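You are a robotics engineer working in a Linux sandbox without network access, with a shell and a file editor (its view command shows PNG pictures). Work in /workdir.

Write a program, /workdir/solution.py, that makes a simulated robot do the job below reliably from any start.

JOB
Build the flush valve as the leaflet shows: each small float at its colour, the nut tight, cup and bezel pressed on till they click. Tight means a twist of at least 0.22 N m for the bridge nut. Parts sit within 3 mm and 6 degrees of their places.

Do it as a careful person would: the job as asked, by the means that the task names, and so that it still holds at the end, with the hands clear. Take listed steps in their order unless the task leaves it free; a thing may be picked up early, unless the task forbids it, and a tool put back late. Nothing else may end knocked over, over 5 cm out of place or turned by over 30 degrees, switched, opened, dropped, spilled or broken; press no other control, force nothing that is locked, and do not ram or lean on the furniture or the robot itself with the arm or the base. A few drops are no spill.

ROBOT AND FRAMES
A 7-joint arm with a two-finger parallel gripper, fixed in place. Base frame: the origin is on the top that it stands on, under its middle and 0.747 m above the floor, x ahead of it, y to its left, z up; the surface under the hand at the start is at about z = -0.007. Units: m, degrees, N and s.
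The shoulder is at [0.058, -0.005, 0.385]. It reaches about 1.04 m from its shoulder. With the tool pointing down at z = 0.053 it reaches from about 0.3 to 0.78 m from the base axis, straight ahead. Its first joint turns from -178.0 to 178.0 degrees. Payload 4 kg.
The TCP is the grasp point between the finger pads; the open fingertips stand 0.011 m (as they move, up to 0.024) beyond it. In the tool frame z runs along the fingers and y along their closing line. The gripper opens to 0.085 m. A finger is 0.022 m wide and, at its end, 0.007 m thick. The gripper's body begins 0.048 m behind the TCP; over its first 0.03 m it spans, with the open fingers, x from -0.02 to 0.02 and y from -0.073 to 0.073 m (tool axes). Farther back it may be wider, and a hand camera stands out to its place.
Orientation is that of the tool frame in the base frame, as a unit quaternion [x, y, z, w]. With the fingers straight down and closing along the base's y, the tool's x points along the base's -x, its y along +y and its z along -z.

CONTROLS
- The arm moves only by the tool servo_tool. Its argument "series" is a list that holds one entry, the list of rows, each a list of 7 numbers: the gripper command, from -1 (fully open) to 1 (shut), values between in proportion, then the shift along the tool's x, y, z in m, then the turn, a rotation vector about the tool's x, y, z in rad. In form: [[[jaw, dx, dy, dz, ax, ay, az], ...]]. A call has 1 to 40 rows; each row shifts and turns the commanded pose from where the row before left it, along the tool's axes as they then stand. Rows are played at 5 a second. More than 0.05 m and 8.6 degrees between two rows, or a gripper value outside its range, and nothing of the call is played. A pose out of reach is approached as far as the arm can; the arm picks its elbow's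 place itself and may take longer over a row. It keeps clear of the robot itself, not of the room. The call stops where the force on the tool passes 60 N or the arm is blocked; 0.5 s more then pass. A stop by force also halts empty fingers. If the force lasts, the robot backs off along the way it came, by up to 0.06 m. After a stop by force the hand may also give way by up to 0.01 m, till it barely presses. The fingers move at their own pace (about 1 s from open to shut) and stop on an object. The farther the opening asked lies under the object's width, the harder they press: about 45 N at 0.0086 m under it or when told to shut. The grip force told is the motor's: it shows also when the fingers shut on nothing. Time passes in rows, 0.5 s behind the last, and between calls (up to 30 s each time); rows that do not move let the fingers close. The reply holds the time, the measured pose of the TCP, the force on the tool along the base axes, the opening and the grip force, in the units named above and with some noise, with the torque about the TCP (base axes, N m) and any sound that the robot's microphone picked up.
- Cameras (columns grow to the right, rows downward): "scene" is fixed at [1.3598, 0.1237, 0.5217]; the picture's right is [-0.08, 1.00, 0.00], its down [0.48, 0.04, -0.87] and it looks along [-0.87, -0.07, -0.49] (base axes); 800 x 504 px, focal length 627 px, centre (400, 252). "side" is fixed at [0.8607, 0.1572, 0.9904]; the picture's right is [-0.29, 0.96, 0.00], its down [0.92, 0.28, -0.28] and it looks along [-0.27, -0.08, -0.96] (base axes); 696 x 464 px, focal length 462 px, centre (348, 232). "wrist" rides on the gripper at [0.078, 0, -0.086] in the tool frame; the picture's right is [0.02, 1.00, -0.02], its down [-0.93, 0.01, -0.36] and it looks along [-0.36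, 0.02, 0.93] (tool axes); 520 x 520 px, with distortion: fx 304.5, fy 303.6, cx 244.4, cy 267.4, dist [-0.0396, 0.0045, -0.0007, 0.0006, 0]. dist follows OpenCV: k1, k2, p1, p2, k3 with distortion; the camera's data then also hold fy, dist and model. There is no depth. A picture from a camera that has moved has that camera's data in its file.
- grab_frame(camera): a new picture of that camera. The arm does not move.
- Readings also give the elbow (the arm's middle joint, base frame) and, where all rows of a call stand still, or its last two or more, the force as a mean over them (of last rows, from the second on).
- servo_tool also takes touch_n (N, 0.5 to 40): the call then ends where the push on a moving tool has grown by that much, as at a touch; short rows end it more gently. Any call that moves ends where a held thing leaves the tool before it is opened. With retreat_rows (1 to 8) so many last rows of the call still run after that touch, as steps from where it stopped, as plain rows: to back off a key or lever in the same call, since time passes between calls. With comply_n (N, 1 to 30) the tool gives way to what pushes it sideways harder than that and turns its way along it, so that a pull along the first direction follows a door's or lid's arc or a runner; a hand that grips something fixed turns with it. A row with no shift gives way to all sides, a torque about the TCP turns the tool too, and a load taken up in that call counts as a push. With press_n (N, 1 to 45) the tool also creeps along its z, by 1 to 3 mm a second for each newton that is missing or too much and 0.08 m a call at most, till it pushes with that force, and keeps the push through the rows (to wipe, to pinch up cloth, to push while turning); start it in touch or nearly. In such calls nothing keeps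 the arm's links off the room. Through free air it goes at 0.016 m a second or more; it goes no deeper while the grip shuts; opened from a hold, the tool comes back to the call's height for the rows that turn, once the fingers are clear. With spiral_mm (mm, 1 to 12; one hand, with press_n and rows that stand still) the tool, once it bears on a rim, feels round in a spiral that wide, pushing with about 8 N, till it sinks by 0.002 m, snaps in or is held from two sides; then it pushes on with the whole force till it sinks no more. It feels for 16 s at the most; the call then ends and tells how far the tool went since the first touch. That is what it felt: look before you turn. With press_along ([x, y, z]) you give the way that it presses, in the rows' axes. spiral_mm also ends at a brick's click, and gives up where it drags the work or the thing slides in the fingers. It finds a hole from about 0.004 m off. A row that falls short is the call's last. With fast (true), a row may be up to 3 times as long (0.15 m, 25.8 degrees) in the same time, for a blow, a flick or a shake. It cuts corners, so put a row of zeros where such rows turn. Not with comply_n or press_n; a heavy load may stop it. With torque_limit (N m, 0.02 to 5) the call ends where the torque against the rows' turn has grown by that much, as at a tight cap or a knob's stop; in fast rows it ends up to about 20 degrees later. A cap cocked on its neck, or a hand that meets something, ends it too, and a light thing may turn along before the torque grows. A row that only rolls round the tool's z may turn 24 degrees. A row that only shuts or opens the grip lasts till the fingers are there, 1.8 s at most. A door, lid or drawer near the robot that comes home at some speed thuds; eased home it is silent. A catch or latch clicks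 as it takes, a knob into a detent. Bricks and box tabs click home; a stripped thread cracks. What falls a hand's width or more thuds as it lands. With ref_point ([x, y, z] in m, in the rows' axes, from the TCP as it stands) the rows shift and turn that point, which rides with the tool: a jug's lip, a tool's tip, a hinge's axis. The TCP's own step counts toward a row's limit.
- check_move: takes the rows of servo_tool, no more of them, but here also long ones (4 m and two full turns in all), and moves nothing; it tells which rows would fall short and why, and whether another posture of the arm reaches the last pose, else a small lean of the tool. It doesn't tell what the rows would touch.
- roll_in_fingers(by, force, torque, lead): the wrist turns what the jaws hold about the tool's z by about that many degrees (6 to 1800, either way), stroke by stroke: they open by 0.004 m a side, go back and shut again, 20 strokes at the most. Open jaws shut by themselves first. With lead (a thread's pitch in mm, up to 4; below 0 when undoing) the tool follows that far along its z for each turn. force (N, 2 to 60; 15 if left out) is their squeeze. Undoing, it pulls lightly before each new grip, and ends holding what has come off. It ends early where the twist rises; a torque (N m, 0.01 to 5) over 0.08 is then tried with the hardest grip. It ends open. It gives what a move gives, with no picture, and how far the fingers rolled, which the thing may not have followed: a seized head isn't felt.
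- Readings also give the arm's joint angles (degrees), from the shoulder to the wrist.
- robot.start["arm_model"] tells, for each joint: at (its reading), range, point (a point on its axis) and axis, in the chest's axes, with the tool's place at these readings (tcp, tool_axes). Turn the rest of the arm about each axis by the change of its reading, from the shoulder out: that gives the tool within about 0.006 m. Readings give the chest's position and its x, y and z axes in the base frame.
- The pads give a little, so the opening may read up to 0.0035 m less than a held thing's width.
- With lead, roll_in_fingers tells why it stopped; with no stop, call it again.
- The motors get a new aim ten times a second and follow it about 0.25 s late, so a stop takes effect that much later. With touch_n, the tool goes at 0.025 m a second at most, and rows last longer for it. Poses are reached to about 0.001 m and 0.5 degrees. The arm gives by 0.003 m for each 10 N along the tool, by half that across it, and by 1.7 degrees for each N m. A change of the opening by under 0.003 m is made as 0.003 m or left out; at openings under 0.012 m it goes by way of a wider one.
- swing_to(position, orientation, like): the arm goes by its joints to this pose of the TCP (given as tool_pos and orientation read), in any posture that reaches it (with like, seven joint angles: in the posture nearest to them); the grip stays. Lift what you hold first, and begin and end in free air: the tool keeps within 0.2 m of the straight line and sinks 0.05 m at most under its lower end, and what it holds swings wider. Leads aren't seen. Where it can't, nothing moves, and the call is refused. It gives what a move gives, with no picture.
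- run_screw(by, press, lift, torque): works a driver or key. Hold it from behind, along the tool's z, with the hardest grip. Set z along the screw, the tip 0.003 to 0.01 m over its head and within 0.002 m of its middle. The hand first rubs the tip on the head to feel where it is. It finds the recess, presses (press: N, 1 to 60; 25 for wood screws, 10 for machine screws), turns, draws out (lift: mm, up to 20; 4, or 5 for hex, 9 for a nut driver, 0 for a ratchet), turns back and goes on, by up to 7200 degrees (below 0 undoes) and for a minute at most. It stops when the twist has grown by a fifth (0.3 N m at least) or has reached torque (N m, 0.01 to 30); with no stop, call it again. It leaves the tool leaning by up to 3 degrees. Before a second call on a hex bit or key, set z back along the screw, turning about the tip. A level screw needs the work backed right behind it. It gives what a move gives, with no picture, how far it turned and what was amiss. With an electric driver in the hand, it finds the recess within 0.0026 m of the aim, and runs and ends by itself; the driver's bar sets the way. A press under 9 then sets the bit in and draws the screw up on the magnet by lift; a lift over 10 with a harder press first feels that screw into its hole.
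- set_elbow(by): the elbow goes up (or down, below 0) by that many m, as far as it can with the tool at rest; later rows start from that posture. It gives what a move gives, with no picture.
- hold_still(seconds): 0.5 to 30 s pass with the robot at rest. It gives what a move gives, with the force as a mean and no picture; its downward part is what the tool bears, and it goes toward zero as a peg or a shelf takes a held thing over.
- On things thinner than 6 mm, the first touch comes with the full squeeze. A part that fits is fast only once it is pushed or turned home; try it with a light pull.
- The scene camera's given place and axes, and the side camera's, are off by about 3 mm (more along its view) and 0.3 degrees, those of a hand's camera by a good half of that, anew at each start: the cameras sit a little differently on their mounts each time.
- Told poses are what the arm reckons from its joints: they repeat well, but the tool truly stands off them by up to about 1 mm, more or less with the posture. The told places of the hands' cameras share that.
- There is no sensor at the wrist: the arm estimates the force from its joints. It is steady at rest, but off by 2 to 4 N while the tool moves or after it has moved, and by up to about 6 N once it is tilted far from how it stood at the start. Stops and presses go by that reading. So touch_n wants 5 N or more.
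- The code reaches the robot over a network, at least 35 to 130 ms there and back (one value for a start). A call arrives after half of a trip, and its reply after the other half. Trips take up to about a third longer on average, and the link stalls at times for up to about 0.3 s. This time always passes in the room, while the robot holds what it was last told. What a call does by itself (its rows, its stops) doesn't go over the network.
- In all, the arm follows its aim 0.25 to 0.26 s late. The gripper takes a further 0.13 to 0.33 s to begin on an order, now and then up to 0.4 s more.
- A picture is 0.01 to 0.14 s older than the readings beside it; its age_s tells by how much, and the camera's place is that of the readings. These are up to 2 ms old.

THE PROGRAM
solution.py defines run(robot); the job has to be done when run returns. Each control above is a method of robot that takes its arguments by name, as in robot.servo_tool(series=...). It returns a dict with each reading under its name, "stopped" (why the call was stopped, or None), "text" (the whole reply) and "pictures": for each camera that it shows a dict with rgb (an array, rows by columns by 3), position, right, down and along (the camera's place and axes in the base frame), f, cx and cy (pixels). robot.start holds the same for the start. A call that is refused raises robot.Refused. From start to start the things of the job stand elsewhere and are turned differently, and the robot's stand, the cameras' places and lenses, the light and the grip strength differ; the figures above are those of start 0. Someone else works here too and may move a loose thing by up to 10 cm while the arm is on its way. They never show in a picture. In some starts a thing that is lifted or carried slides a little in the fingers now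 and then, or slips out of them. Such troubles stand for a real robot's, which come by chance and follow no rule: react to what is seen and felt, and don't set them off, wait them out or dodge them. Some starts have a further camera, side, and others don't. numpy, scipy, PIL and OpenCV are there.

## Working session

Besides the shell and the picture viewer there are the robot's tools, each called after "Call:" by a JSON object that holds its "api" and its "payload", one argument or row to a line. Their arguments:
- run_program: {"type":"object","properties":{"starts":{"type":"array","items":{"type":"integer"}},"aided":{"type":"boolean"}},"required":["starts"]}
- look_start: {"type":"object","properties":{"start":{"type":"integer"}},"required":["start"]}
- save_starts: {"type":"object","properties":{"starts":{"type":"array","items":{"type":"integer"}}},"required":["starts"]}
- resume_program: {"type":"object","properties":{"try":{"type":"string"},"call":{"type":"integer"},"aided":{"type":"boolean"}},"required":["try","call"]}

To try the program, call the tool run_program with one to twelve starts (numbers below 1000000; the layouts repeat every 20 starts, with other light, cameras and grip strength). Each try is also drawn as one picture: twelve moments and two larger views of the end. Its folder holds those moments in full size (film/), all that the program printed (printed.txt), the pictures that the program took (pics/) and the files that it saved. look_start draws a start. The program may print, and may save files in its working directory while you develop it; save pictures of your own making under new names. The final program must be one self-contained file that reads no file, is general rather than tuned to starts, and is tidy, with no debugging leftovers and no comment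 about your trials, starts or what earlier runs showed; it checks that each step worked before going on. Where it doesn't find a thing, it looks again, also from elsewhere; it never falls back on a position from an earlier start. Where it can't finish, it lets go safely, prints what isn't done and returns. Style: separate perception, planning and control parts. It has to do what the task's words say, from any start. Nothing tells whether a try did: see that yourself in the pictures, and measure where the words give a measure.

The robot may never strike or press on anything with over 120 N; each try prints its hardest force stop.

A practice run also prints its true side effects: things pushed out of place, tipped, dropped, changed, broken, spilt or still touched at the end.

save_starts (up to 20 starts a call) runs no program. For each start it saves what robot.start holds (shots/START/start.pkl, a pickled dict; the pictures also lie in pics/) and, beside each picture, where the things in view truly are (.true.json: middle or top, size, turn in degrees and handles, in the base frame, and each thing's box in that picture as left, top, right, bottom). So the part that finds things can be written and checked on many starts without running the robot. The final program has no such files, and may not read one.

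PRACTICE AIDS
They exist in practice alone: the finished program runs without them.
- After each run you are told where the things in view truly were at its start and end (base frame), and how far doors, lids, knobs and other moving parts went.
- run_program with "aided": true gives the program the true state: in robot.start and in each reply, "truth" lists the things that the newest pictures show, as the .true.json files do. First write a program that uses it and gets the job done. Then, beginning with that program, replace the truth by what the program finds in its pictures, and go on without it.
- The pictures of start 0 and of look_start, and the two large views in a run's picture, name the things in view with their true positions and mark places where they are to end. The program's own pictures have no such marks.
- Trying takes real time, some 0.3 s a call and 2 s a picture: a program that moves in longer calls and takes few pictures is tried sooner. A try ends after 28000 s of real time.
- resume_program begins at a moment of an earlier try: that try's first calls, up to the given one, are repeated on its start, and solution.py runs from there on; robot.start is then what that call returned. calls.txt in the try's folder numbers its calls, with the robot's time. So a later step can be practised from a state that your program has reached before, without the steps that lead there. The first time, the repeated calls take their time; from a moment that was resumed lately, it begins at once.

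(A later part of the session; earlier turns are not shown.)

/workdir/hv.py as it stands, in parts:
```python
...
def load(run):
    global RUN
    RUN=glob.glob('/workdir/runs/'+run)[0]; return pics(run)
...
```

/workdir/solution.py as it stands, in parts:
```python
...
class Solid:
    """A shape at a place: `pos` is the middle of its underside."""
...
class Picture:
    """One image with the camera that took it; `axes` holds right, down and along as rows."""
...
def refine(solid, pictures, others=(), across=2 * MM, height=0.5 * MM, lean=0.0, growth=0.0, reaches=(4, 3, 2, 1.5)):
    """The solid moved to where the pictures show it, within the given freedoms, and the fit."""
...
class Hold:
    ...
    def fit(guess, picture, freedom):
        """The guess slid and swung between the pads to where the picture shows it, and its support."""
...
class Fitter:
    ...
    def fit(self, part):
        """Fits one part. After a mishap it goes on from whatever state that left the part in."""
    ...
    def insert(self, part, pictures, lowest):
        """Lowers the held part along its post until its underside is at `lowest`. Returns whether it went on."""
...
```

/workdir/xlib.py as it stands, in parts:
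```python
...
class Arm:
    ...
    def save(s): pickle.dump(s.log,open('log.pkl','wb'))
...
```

```bash
cd /workdir && cat > /tmp/chk2.py <<'EOF'
import numpy as np
# body, yaw, then seal piston main long half short full bridge ring centre nut cup bezel (true end places)
D={420:([599,32,74],-130,[[599,32,30],[599,32,49],[599,31,81],[631,69,46],[631,69,82],[568,-5,33],[568,-5,56],[600,33,115],[599,31,172],[599,30,176],[599,32,126],[599,32,158],[599,32,169]]),
421:([519,-114,77],-86,[[518,-113,34],[519,-114,53],[519,-113,83],[515,-68,50],[515,-68,84],[522,-161,38],[523,-161,60],[519,-113,116],[518,-114,171],[519,-114,174],[519,-114,127],[519,-114,158],[519,-114,168]]),
422:([524,109,86],11,[[524,109,38],[524,109,59],[524,108,93],[474,98,55],[474,99,94],[575,119,42],[575,119,67],[524,108,130],[526,110,191],[526,109,195],[524,109,142],[524,109,177],[524,109,188]]),
423:([399,458,85],97,[[400,457,38],[399,458,58],[400,458,92],[406,408,55],[406,407,93],[393,509,42],[393,508,66],[399,458,128],[400,458,188],[400,458,192],[399,458,140],[399,458,174],[399,458,184]]),
424:([504,80,80],78,[[504,81,36],[505,81,55],[504,80,87],[494,32,52],[494,33,88],[515,129,39],[515,128,63],[505,80,122],[504,80,179],[503,80,183],[504,80,133],[504,80,166],[504,80,176]]),
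425:([564,-108,72],-13,[[564,-109,30],[563,-108,48],[564,-108,79],[519,-98,46],[519,-98,80],[609,-118,34],[609,-118,56],[564,-108,112],[564,-108,166],[564,-108,170],[564,-108,122],[564,-108,153],[564,-108,163]]),
426:([503,-335,75],-131,[[504,-336,29],[503,-335,49],[503,-335,82],[537,-297,46],[537,-297,83],[470,-374,33],[470,-373,57],[504,-336,118],[503,-335,178],[503,-335,182],[503,-335,130],[503,-335,164],[503,-335,174]]),
427:([500,289,72],-120,[[501,289,29],[500,289,48],[500,288,79],[523,330,45],[524,330,80],[476,248,32],[476,247,55],[500,288,112],[500,289,168],[500,289,172],[500,289,123],[500,289,155],[500,289,165]]),
428:([488,-3,75],-145,[[488,-3,29],[488,-4,49],[488,-4,82],[530,26,46],[530,26,83],[446,-32,33],[447,-33,57],[487,-3,118],[488,-4,178],[487,-4,182],[488,-3,130],[488,-3,164],[488,-3,175]]),
429:([531,42,77],120,[[530,42,31],[530,42,51],[531,43,84],[557,-1,48],[556,-1,85],[506,85,35],[505,86,59],[531,42,120],[531,41,179],[530,41,183],[531,42,131],[531,42,164],[531,42,175]])}
Z=np.array([38.2,57.8,90.7,54.8,91.7,41.6,65.7,126.5,184.5,188.5,137.6,171,182])-84
X=np.array([0,0,0,-50,-50,50,50,0,0,0,0,0,0])   # signed: full float and short stop at +x
for k,(b,yaw,P) in D.items():
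    d=np.array(P)-b; s=d[:,2]@Z/(Z@Z); u=np.array([np.cos(np.radians(yaw)),np.sin(np.radians(yaw))])
    xy=d[:,:2]-np.outer(X*s,u)
    e=np.linalg.norm(np.c_[xy,d[:,2]-s*Z],axis=1)
    print(k,'scale %.3f'%s,'worst dz %.1f mm'%np.abs(d[:,2]-s*Z).max(),'worst xy %.1f mm'%np.linalg.norm(xy,axis=1).max(),'worst 3d %.1f (part %d)'%(e.max(),e.argmax()))
EOF
python3 /tmp/chk2.py; for s in 420 421 422 423 424 425 426 427 428 429; do echo "== $s"; cat runs/061_start$s/printed.txt; done; ls runs/061_start420 runs/061_start420/film; head -5 runs/061_start420/calls.txt; grep -c . runs/061_start420/calls.txt
```

```text
420 scale 0.971 worst dz 0.6 mm worst xy 2.0 mm worst 3d 2.1 (part 9)
421 scale 0.930 worst dz 0.5 mm worst xy 1.4 mm worst 3d 1.5 (part 0)
422 scale 1.043 worst dz 0.5 mm worst xy 2.2 mm worst 3d 2.2 (part 8)
423 scale 1.021 worst dz 1.1 mm worst xy 1.4 mm worst 3d 1.4 (part 0)
424 scale 0.982 worst dz 1.0 mm worst xy 1.4 mm worst 3d 1.6 (part 1)
425 scale 0.930 worst dz 1.5 mm worst xy 1.0 mm worst 3d 1.6 (part 5)
426 scale 1.018 worst dz 1.1 mm worst xy 1.4 mm worst 3d 1.5 (part 0)
427 scale 0.951 worst dz 0.9 mm worst xy 1.0 mm worst 3d 1.2 (part 2)
428 scale 1.020 worst dz 1.2 mm worst xy 1.4 mm worst 3d 1.5 (part 9)
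429 scale 1.007 worst dz 0.8 mm worst xy 1.4 mm worst 3d 1.6 (part 9)
== 420
The flush valve is built.
== 421
The flush valve is built.
== 422
The flush valve is built.
== 423
button bezel: the valve is no longer where it was; trying again
The flush valve is built.
== 424
valve piston: it is no longer where it was; trying again
The flush valve is built.
== 425
valve seal: it slipped out of the fingers; trying again
The flush valve is built.
== 426
The flush valve is built.
== 427
valve seal: the valve is no longer where it was; trying again
valve bridge: it is no longer where it was; trying again
The flush valve is built.
== 428
full flush float: it is no longer where it was; trying again
The flush valve is built.
== 429
The flush valve is built.
runs/061_start420:
calls.txt
film
film.png
pics
printed.txt
solution.py

runs/061_start420/film:
00_0s.png
01_30s.png
02_92s.png
03_117s.png
04_156s.png
05_198s.png
06_289s.png
07_362s.png
08_454s.png
09_566s.png
10_829s.png
11_934s.png
1 1.6 s servo_tool
2 7.9 s servo_tool
3 7.9 s grab_frame
4 11.7 s servo_tool
5 11.8 s grab_frame
471
```

View /workdir/runs/061_start425/film.png

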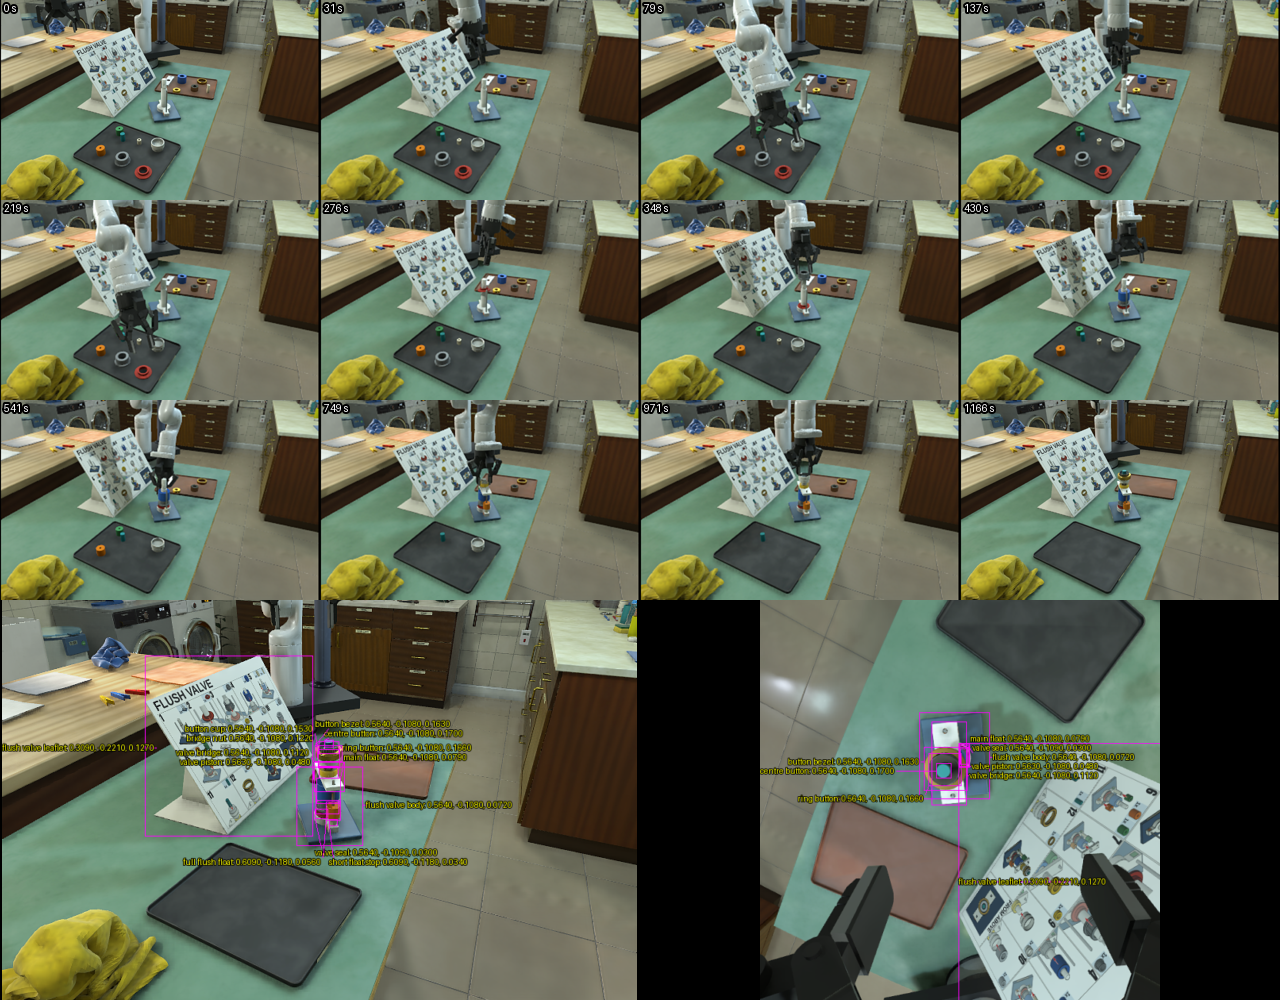

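```bash
cd /workdir && ls runs/061_start422/pics | tail -14; echo; tail -25 runs/061_start422/calls.txt; echo; grep -n "no longer where it was" -B22 -A6 solution.py | sed -n 1,140p
```

```text
490_wrist.json
490_wrist.png
493_wrist.json
493_wrist.png
503_wrist.json
503_wrist.png
505_wrist.json
505_wrist.png
507_wrist.json
507_wrist.png
516_wrist.json
516_wrist.png
518_wrist.json
518_wrist.png

448 913.0 s servo_tool
449 915.0 s servo_tool
450 917.0 s servo_tool
451 919.0 s servo_tool
452 920.4 s servo_tool
453 921.6 s servo_tool
454 923.2 s servo_tool
455 924.4 s servo_tool
456 925.8 s servo_tool
457 925.9 s grab_frame
458 927.5 s servo_tool
459 927.6 s grab_frame
460 931.8 s servo_tool
461 931.9 s grab_frame
462 933.4 s servo_tool
463 939.0 s servo_tool
464 942.1 s servo_tool
465 943.0 s servo_tool
466 944.2 s servo_tool
467 945.6 s servo_tool
468 947.0 s servo_tool
469 947.1 s grab_frame
470 948.7 s servo_tool
471 948.8 s grab_frame
472 953.6 s servo_tool

1940-                place.posts.update(orange=np.sign(redder) * ROD_OFFSET, green=-np.sign(redder) * ROD_OFFSET)
1941-                return
1942-        raise StepFailed("the colour marks on the valve body can't be made out")
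1943-
1944-    def follow_body(self, picture):
1945-        """Returns whether the picture shows the body where it was; if not, looks from above where it is now."""
1946-        place, before = self.place, self.place.body
1947-        body, fit = measure_body(place, [picture])
1948-        # Views from opposite sides differ a little, but a poor fit that is also off is a sign of a larger move.
1949-        leeway = 5.5 * MM if fit.support > CLEARLY_SHOWN else 3 * MM
1950-        if fit.support > BODY_SHOWN and level_distance(body.pos, before.pos) < leeway:
1951-            return True
1952-        for offset in ((0, 0, 0.42), (-0.1, 0.1, 0.45), (-0.1, -0.1, 0.55)):
1953-            body = find_body([self.pilot.view(before.pos + offset, before.pos)], place, around(before.pos, 0.3))
1954-            if body is not None:
1955-                place.move_body(body)
1956-                return False
1957-        raise StepFailed("the valve body is no longer to be seen")
1958-
1959-    def expect_body(self, picture):
1960-        """Passes on a picture that has to show the body where it was."""
1961-        if not self.follow_body(picture):
1962:            raise StepFailed("the valve is no longer where it was")
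1963-        return picture
1964-
1965-    def inspect(self, part, pictures):
1966-        """The part as it sits on its post. If the pictures leave a doubt, two more are taken."""
1967-        place = self.place
1968-        if not pictures or not self.follow_body(pictures[-1]):
--
2075-            if part not in self.place.loose and not self.scout.search(part):
2076-                # It may have dropped onto its post.
2077-                self.vain_searches += 1
2078-                self.place.fitted.append(part)
2079-                return self.scout.inspect(part, [])
2080-            if part is BEZEL:
2081-                self.scout.study_buttons()
2082-            self.pick(part)
2083-        self.put(part)
2084-        return self.withdraw(part)
2085-
2086-    def pick(self, part):
2087-        pilot, place, arm = self.pilot, self.place, self.arm
2088-        reach = self.go_over(part)
2089-        arm.grip(jaw_opening(part, reach.grasp, reach.gap))
2090-        solid, pictures = place.loose[part], []
2091-        low = reach.path[-1] + UP * (solid.highest + 0.03 - reach.path[-1][2])
2092-        for spot, distance in ((None, 0.14), (low, 0.09)):
2093-            if spot is not None:
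2094-                pilot.move(spot)
2095-            pictures.append(self.scout.look_round(solid.middle, distance))
2096-            if part not in place.loose or level_distance(place.loose[part].middle, solid.middle) > 5 * MM:
2097:                raise StepFailed("it is no longer where it was")
2098-            if not pick_is_clear(self.space, part, reach):
2099-                raise StepFailed("something is in the way of the fingers")
2100-        solid, _ = refine(place.loose[part], pictures, place.valve())
2101-        pos, rot = nearest_tool_pose(part, reach.grasp, solid, reach.rot)
2102-        (pilot.settle if reach.gap < PICK_GAP else pilot.move)(pos * FLAT + low * UP, rot)
2103-        self.failed_grasps.append(rot)
```

View /workdir/runs/061_start422/film.png

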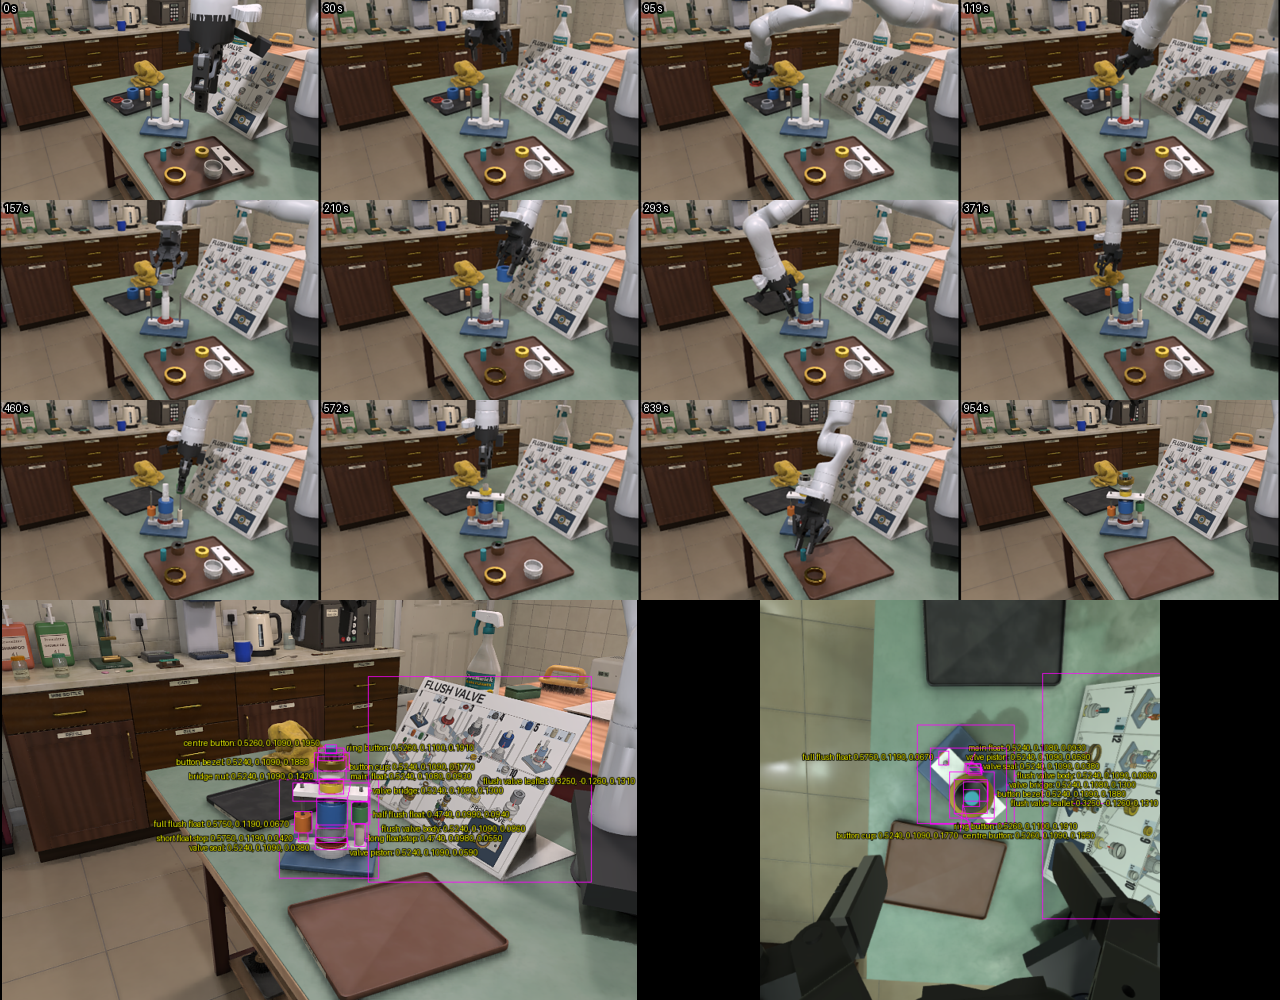

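View /workdir/runs/061_start423/film.png

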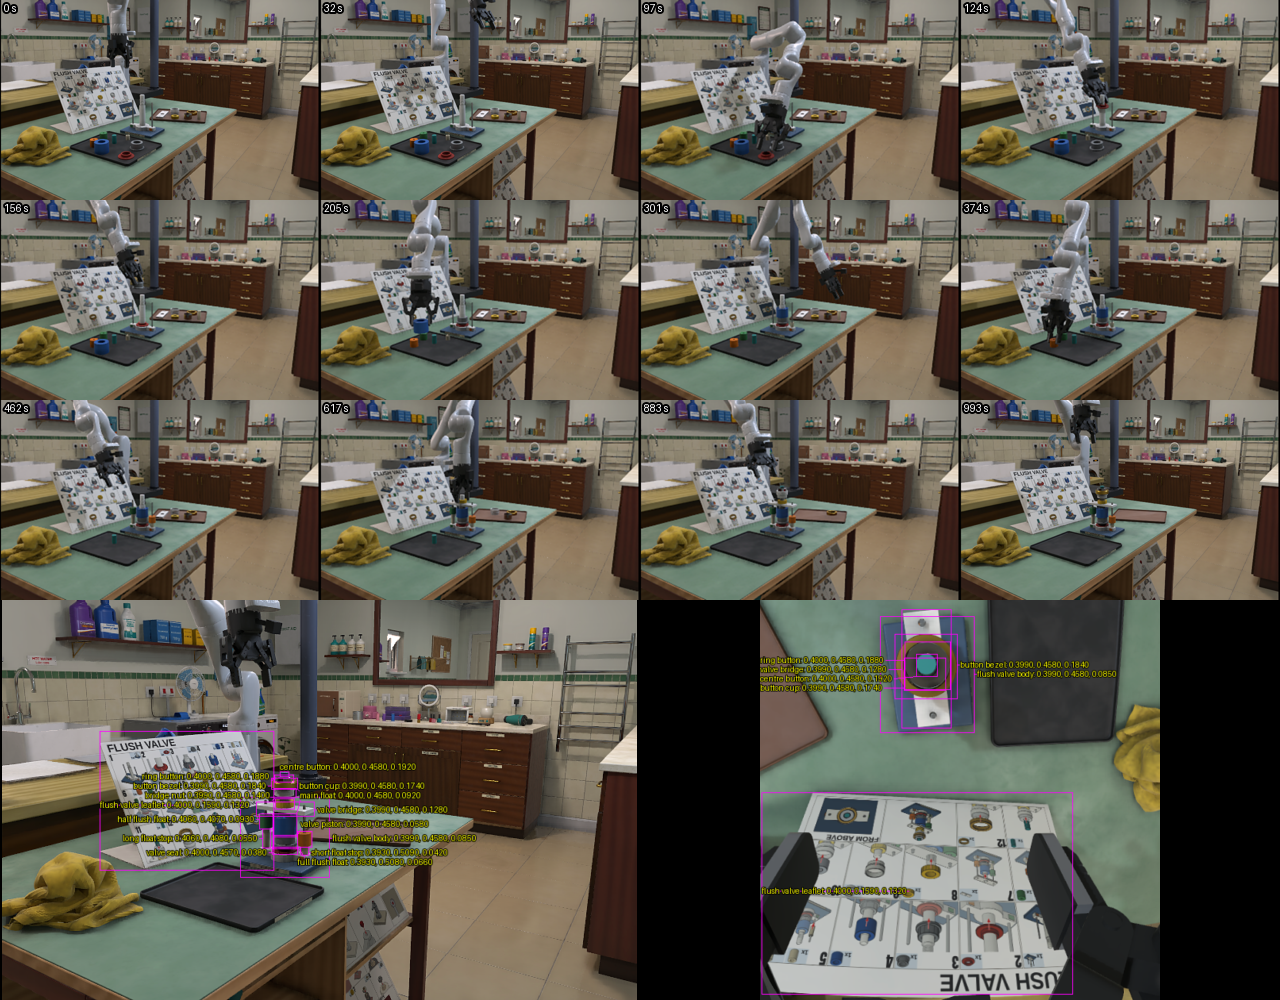

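```bash
cd /workdir && f=$(ls shots/*/pics/*.true.json shots/*/*.true.json 2>/dev/null | head -1); echo $f; head -c 600 $f; echo; echo; grep -n "^RING\|^CENTRE\|^CUP\|^BEZEL" -A3 solution.py | head -40; grep -n "def study_buttons" -A28 solution.py; cat runs/061_start422/pics/518_wrist.json | head -c 700
python3 - <<'EOF'
from PIL import Image
a=[Image.open(f'/workdir/runs/061_start422/pics/{n}_wrist.png') for n in (516,518)]
m=Image.new('RGB',(1040,520)); m.paste(a[0],(0,0)); m.paste(a[1],(520,0)); m.save('/workdir/v/end422.png')
EOF
```

```text
shots/0/pics/000_scene.true.json
{"time_s": 0.0, "things": [{"name": "flush valve body", "centre": [0.599, 0.032, 0.074], "size": [0.155, 0.116, 0.163], "yaw": -130.0, "tilt": 0, "foot_top_z": [-0.007, 0.155], "box": [319, 208, 446, 347]}, {"name": "valve seal", "centre": [0.857, -0.123, 0.003], "size": [0.054, 0.054, 0.013], "yaw": 142.0, "tilt": 0, "foot_top_z": [-0.004, 0.009], "box": [197, 410, 246, 447]}, {"name": "valve piston", "centre": [0.277, 0.209, 0.009], "size": [0.052, 0.052, 0.025], "yaw": -69.0, "tilt": 0, "foot_top_z": [-0.004, 0.022], "box": [479, 200, 507, 222]}, {"name": "main float", "centre": [0.789, -0.

307:CUP, RING_BUTTON, CENTRE_BUTTON, BEZEL = PARTS[-4:]
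308-# The parts that are aimed by the topmost fitted part, since that hides much of the body.
309-GUIDES = {RING_BUTTON: CUP, CENTRE_BUTTON: RING_BUTTON, BEZEL: CENTRE_BUTTON}
310-# The wide, close-fitting parts, which may need a twist to get over a rim.
1983:    def study_buttons(self):
1984-        """Measures the centre button's place in the cup, whose rim shows round the buttons only from straight above."""
1985-        place, top = self.place, self.place.seat(CENTRE_BUTTON).top
1986-        pictures = [self.expect_body(self.pilot.view(top + 0.16 * UP, top))]
1987-        place.off_centre.clear()
1988-        shift = measure_fitted(CENTRE_BUTTON, pictures, place) - measure_fitted(CUP, pictures, place)
1989-        place.off_centre[CENTRE_BUTTON] = place.body.to_local(place.body.pos + shift)
1990-
1991-    def view_post(self, part):
1992-        seat = self.place.seat(part)
1993-        over = seat.top * FLAT + UP * (self.place.valve_top() + 0.15)
1994-        return [self.pilot.view(over + side * 0.09 * seat.rot[:, 1], seat.top) for side in (1, -1)]
1995-
1996-    def view_twice(self, spot, apart, height=0.29):
1997-        """Two pictures of the table round a spot."""
1998-        patch = spot * FLAT + grid(0.15, 0.1)
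1999-        return [self.pilot.view(spot * FLAT + side * apart / 2 + height * UP, patch) for side in (1, -1)]
2000-
2001-    def study_tray(self, guess):
2002-        place, area = self.place, around(guess.pos, 0.23)
2003-        pictures = self.view_twice(guess.pos, 0.12 * guess.rot[:, 1])
2004-        yaws = guess.yaw + np.arange(-4, 4.5) * DEG
2005-        (tray, score), = find_trays(TopView(pictures, area, place.table_z + TRAY_RIM, 2 * MM), yaws, 1)
2006-        known = len(place.loose)
2007-        place.trays.append(tray)
2008-        update_parts(place, pictures, area, PARTS)
2009-        if score < 0.55 or len(place.loose) <= known:
2010-            place.trays.pop()
2011-
{"position": [0.5281, 0.0631, 0.3437], "right": [-0.5322, -0.8447, 0.0575], "down": [-0.7635, 0.5082, 0.3986], "along": [-0.3659, 0.1682, -0.9154], "f": 308.9, "cx": 270.5, "cy": 258.9, "fy": 310.0, "dist": [-0.0439, 0.0179, -0.0015, 0.0006, 0], "model": "radial", "age_s": 0.053}
```

View /workdir/v/end422.png

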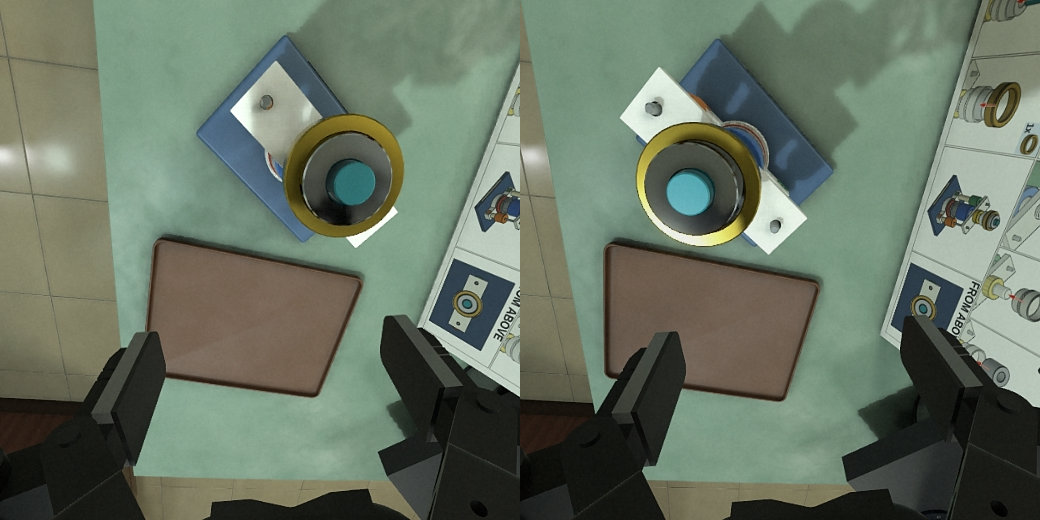

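```bash
cd /workdir && grep -n "^class Picture" -A16 solution.py; grep -n "^class Solid" -A26 solution.py; grep -n "^def refine" -A14 solution.py; grep -n "def seat" -A14 solution.py; sed -n 292,306p solution.py
```

```text
433:class Picture:
434-    """One image with the camera that took it; `axes` holds right, down and along as rows."""
435-
436-    def __init__(self, data):
437-        self.rgb = np.asarray(data["rgb"], np.uint8)
438-        self.eye = np.array(data["position"], float)
439-        self.axes = np.array([data["right"], data["down"], data["along"]], float)
440-        self.focal = np.array([data["f"], data.get("fy", data["f"])], float)
441-        self.centre = np.array([data["cx"], data["cy"]], float) - PIXEL_SHIFT
442-        self.lens = np.array(data.get("dist", np.zeros(5)), float)
443-        self.size = np.array(self.rgb.shape[1::-1])
444-        self.hand = self.held = None
445-        self.smooth = cv2.GaussianBlur(self.rgb.astype(np.float32), (0, 0), 0.7)
446-
447-    def project(self, points):
448-        """Pixels of base-frame points; those behind or far beside the camera land outside the image."""
449-        local = (points - self.eye) @ self.axes.T
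153:class Solid:
154-    """A shape at a place: `pos` is the middle of its underside."""
155-    shape: Shape
156-    pos: np.ndarray
157-    rot: np.ndarray = field(default_factory=lambda: np.eye(3))
158-    scale: float = 1.0
159-
160-    def to_base(self, local):
161-        return self.pos + self.scale * np.asarray(local) @ self.rot.T
162-
163-    def to_local(self, points):
164-        return (points - self.pos) @ self.rot / self.scale
165-
166-    def hides(self, points, eye):
167-        return self.shape.hides(self.to_local(points), self.to_local(eye), 1.2 * MM)
168-
169-    def distance(self, points):
170-        return self.scale * self.shape.distance(self.to_local(points))
171-
172-    def bounds(self, margin):
173-        corners = self.to_base(self.shape.corners)
174-        return corners.min(0) - margin, corners.max(0) + margin
175-
176-    def moved(self, shift=(0, 0, 0), spin=(0, 0, 0), about=None, growth=0.0):
177-        about = self.pos if about is None else about
178-        rot = turn(spin)
179-        return Solid(self.shape, about + shift + rot @ (self.pos - about), rot @ self.rot, self.scale + growth)
755:def refine(solid, pictures, others=(), across=2 * MM, height=0.5 * MM, lean=0.0, growth=0.0, reaches=(4, 3, 2, 1.5)):
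756-    """The solid moved to where the pictures show it, within the given freedoms, and the fit."""
757-    yaw = 3 * DEG if len(solid.shape.boxes) or abs(solid.axis[2]) < 0.9 else 0.0
758-
759-    def place(values, _=None):
760-        return solid.moved(values[:3], values[3:6], solid.middle, values[6])
761-
762-    fit = fit_edges(place, [across, across, height, lean, lean, yaw, growth], pictures, others, reaches)
763-    return place(fit.values), fit
764-
765-
766-def likeness(part, solid, pictures, others=()):
767-    """How well (up to 1) the pictures show the part at the solid's place; each of them may be a little off."""
768-    fits = [refine(solid, [picture], others, 0.5 * MM, 0.0, reaches=(2, 1.5))[1] for picture in pictures]
769-    support = sum(fit.support * fit.shown for fit in fits) / max(sum(fit.shown for fit in fits), 1)
396:    def seat(self, part, height=None):
397-        """The part on its post, at its seat or at another height."""
398-        spot = np.array([self.posts[part.post], 0, part.seat if height is None else height]) * MM
399-        return Solid(part.shape, self.body.to_base(spot + self.off_centre.get(part, 0)), self.body.rot, self.scale)
400-
401-    def is_on_valve(self, solid):
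402-        return self.body.distance(solid.middle[None])[0] < 0.02 and solid.middle[2] > self.table_z + 0.03
403-
404-    def valve(self):
405-        return ([self.body] if self.body else []) + [self.seat(part) for part in self.fitted]
406-
407-    def valve_top(self):
408-        return max(solid.top[2] for solid in self.valve())
409-
410-    def valve_range(self):
    Part("half flush float", turned((3.5, 14.9, 0, 27.4)), colour=(84, 153, 98),
         post="green", entry=ROD_TOP, seat=78, width=30, grip_height=8),
    Part("valve bridge", BRIDGE, colour=(230, 236, 237),
         post="tube", entry=NECK_TOP, seat=SHOULDER_TOP, width=38, grip_height=2.5, best_tilt=0),
    Part("bridge nut", turned((10.5, 20, 0, 13.2)), colour=(228, 211, 83),
         post="tube", entry=NECK_TOP, seat=131, width=40, grip_height=3, best_tilt=0, fastening="screwed", run=5),
    Part("button cup", turned((0, 21.2, 0, 15.3), (21.15, 24.05, 15.3, 29)), colour=(192, 197, 193),
         post="tube", entry=NECK_TOP, seat=156.5, width=48, grip_height=13, fastening="pressed", run=2),
    Part("ring button", turned((9.55, 20.1, 0, 25)), colour=(88, 93, 86),
         post="tube", entry=CUP_TOP, seat=172, width=40.4, grip_height=15),
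    Part("centre button", turned((0, 8.7, 0, 34)), colour=(65, 153, 154),
         post="tube", entry=RING_TOP, seat=171.5, width=17.5, grip_height=21),
    Part("button bezel", turned((24.5, 28, 0, 13), (21.3, 27.8, 13, 14.9)), colour=(215, 195, 100),
         post="tube", entry=CUP_TOP, seat=176, width=57, grip_height=3, fastening="pressed", run=2),
]
```

```bash
cd /workdir && cat > /tmp/off.py <<'EOF'
import sys, json, glob
sys.path.insert(0,'/workdir'); sys.dont_write_bytecode=True
import numpy as np
from PIL import Image
import solution as S
# start: true body middle (mm), scale
B={420:([599,32,74],.971),421:([519,-114,77],.930),422:([524,109,86],1.043),423:([399,458,85],1.021),424:([504,80,80],.982),
   425:([564,-108,72],.930),426:([503,-335,75],1.018),427:([500,289,72],.951),428:([488,-3,75],1.020),429:([531,42,77],1.007)}
for k,(b,s) in B.items():
    pics=[]
    for f in sorted(glob.glob(f'runs/061_start{k}/pics/*_wrist.png'))[-2:]:
        d=json.load(open(f[:-3]+'json')); d['rgb']=np.array(Image.open(f).convert('RGB')); pics.append(S.Picture(d))
    foot=np.array(b)*1e-3-[0,0,.084*s]
    sol={p:S.Solid(p.shape,foot+[0,0,p.seat*1e-3*s],np.eye(3),s) for p in (S.CUP,S.RING_BUTTON,S.CENTRE_BUTTON,S.BEZEL)}
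    sup={}
    for _ in range(3):
        for p in (S.BEZEL,S.CENTRE_BUTTON,S.RING_BUTTON):
            sol[p],fit=S.refine(sol[p],pics,[v for q,v in sol.items() if q is not p],3e-3,1e-3); sup[p]=fit.support
    o=lambda p: np.linalg.norm((sol[p].pos-sol[S.BEZEL].pos)[:2])*1e3
    print(k,'off the bezel axis: ring %.2f mm, centre %.2f mm'%(o(S.RING_BUTTON),o(S.CENTRE_BUTTON)),'support',np.round(list(sup.values()),2))
EOF
python3 /tmp/off.py; cmp solution.py cand_059.py && cmp solution.py runs/061_start420/solution.py && echo "solution.py is the file that was run"; grep -n "def tighten" -A32 solution.py; grep -n "TIGHT" solution.py
```

```text
420 off the bezel axis: ring 0.79 mm, centre 1.35 mm support [0.69 1.   0.84]
421 off the bezel axis: ring 0.24 mm, centre 0.18 mm support [0.76 1.   0.77]
422 off the bezel axis: ring 1.60 mm, centre 1.52 mm support [0.67 0.88 0.88]
423 off the bezel axis: ring 0.91 mm, centre 0.78 mm support [0.64 0.68 0.68]
424 off the bezel axis: ring 0.68 mm, centre 1.42 mm support [0.67 0.88 0.84]
425 off the bezel axis: ring 0.35 mm, centre 0.30 mm support [0.84 0.93 0.89]
426 off the bezel axis: ring 0.32 mm, centre 0.73 mm support [0.76 0.81 0.74]
427 off the bezel axis: ring 0.24 mm, centre 0.51 mm support [0.76 0.99 0.8 ]
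428 off the bezel axis: ring 0.90 mm, centre 1.25 mm support [0.78 0.95 0.8 ]
429 off the bezel axis: ring 1.11 mm, centre 1.05 mm support [0.89 0.99 0.79]
solution.py is the file that was run
2252:    def tighten(self, pos):
2253-        """Takes the fingers down round the nut, runs it down its thread and tightens it.
2254-
2255-        The valve stands loose, so only short turns are made with a twist that might take it along.
2256-        """
2257-        if not self.pilot.feel(pos, 3 * MM):
2258-            raise StepFailed("the fingers met something")
2259-        for degrees, torque in ((720, 0.7 * TIGHT_TORQUE), (12, 1.25 * TIGHT_TORQUE)):
2260-            if not any(self.twist(degrees, torque) for _ in range(3)):
2261-                raise StepFailed("it did not get tight")
2262-        self.twist(6, 1.7 * TIGHT_TORQUE)
2263-
2264-    def twist(self, degrees, torque):
2265-        """Turns the nut on. Returns whether the twist reached the torque."""
2266-        stop = self.arm.call("roll_in_fingers", by=degrees, force=20, torque=torque, lead=NUT_PITCH)["stopped"]
2267-        if stop and "twist" not in stop:
2268-            raise StepFailed(f"the turning was stopped ({stop})")
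2269-        return "torque asked for" in (stop or "")
2270-
2271-    def press(self, pos):
2272-        """Presses on the part's rim with both fingertips, harder and harder, until it clicks."""
2273-        arm = self.arm
2274-        self.pilot.feel(pos - 6 * MM * UP, 2 * MM)
2275-        for force in (15, 25, 35, 45):
2276-            arm.play([[0] * 6] * 10, press_n=force)
2277-            if arm.clicked:
2278-                return
2279-        for _ in range(4):
2280-            if not arm.clicked and arm.force[2] < 52:
2281-                arm.play([[0, 0, 0.7 * MM, 0, 0, 0], [0] * 6])
2282-        if not arm.clicked:
2283-            raise StepFailed("it did not click")
2284-
271:NUT_PITCH, TIGHT_TORQUE = 1.5, 0.22
1365:PICK_GAP, RELEASE_GAP, TIGHT_GAP, HOVER = 6 * MM, 4 * MM, 2 * MM, 0.08
1509:        for gap, pinch in ((PICK_GAP, 0), (TIGHT_GAP, 2)):
1550:        reach = Reach(from_above(pos), rot, cost + 3 * count_alike(rot, failed), solid.seen_from(pos, rot), TIGHT_GAP)
1555:        options += space.rank(reaches, working_hand(part, reaches[0].grasp, TIGHT_GAP), obstacles)
2259:        for degrees, torque in ((720, 0.7 * TIGHT_TORQUE), (12, 1.25 * TIGHT_TORQUE)):
2262:        self.twist(6, 1.7 * TIGHT_TORQUE)
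```

```bash
cd /workdir && for d in runs/*_start20[0-9] runs/059_start41[0-9]; do echo "== $d"; cut -c1-260 $d/printed.txt | tail -9; done 2>/dev/null | head -150
```

```text
== runs/044_start200
centre button: the valve is no longer where it was; trying again
centre button: the valve is no longer where it was; trying again
centre button: the valve is no longer where it was; trying again
centre button: the valve is no longer where it was; trying again
centre button: the valve is no longer where it was; trying again
centre button: the valve is no longer where it was; trying again
centre button: the valve is no longer where it was; trying again
centre button: the valve is no longer where it was; trying again
Stopped: the valve is no longer where it was. Not done: centre button, button bezel.
== runs/044_start201
The flush valve is built.
== runs/044_start202
button cup: it is no longer where it was; trying again
The flush valve is built.
== runs/044_start203
main float: it is no longer where it was; trying again
The flush valve is built.
== runs/044_start204
The flush valve is built.
== runs/044_start205
bridge nut: it is no longer where it was; trying again
The flush valve is built.
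== runs/044_start206
valve seal: there is no room for the hand; trying again
valve seal: there is no room for the hand; trying again
valve seal: there is no room for the hand; trying again
valve seal: there is no room for the hand; trying again
valve seal: it is not on its post; trying again
valve seal: there is no room for the hand; trying again
valve seal: there is no room for the hand; trying again
valve seal: it is no longer where it was; trying again
Stopped: there is no room for the hand. Not done: valve seal, valve piston, main float, short float stop, long float stop, full flush float, half flush float, valve bridge, bridge nut, button cup, ring button, centre button, button bezel.
== runs/044_start207
valve seal: the fingers did not close on it; trying again
The flush valve is built.
== runs/044_start208
main float: it slipped out of the fingers; trying again
valve bridge: it slipped out of the fingers; trying again
The flush valve is built.
== runs/044_start209
bridge nut: it is no longer where it was; trying again
The flush valve is built.
== runs/045_start200
The flush valve is built.
== runs/045_start206
bridge nut: the valve is no longer where it was #304; trying again
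ring button: it is no longer where it was #387; trying again
The flush valve is built.
== runs/045_start208
PUSH 65
SWING 109
LETGO long float stop 178
HEARD thud 178
long float stop: it is not on its post #190; trying again
The flush valve is built.
== runs/059_start410
The flush valve is built.
== runs/059_start411
The flush valve is built.
== runs/059_start412
The flush valve is built.
== runs/059_start413
The flush valve is built.
== runs/059_start414
valve seal: the valve is no longer where it was; trying again
The flush valve is built.
== runs/059_start415
The flush valve is built.
== runs/059_start416
valve bridge: it is no longer where it was; trying again
The flush valve is built.
== runs/059_start417
The flush valve is built.
== runs/059_start418
valve bridge: it slipped out of the fingers; trying again
The flush valve is built.
== runs/059_start419
button cup: it did not click; trying again
The flush valve is built.
```

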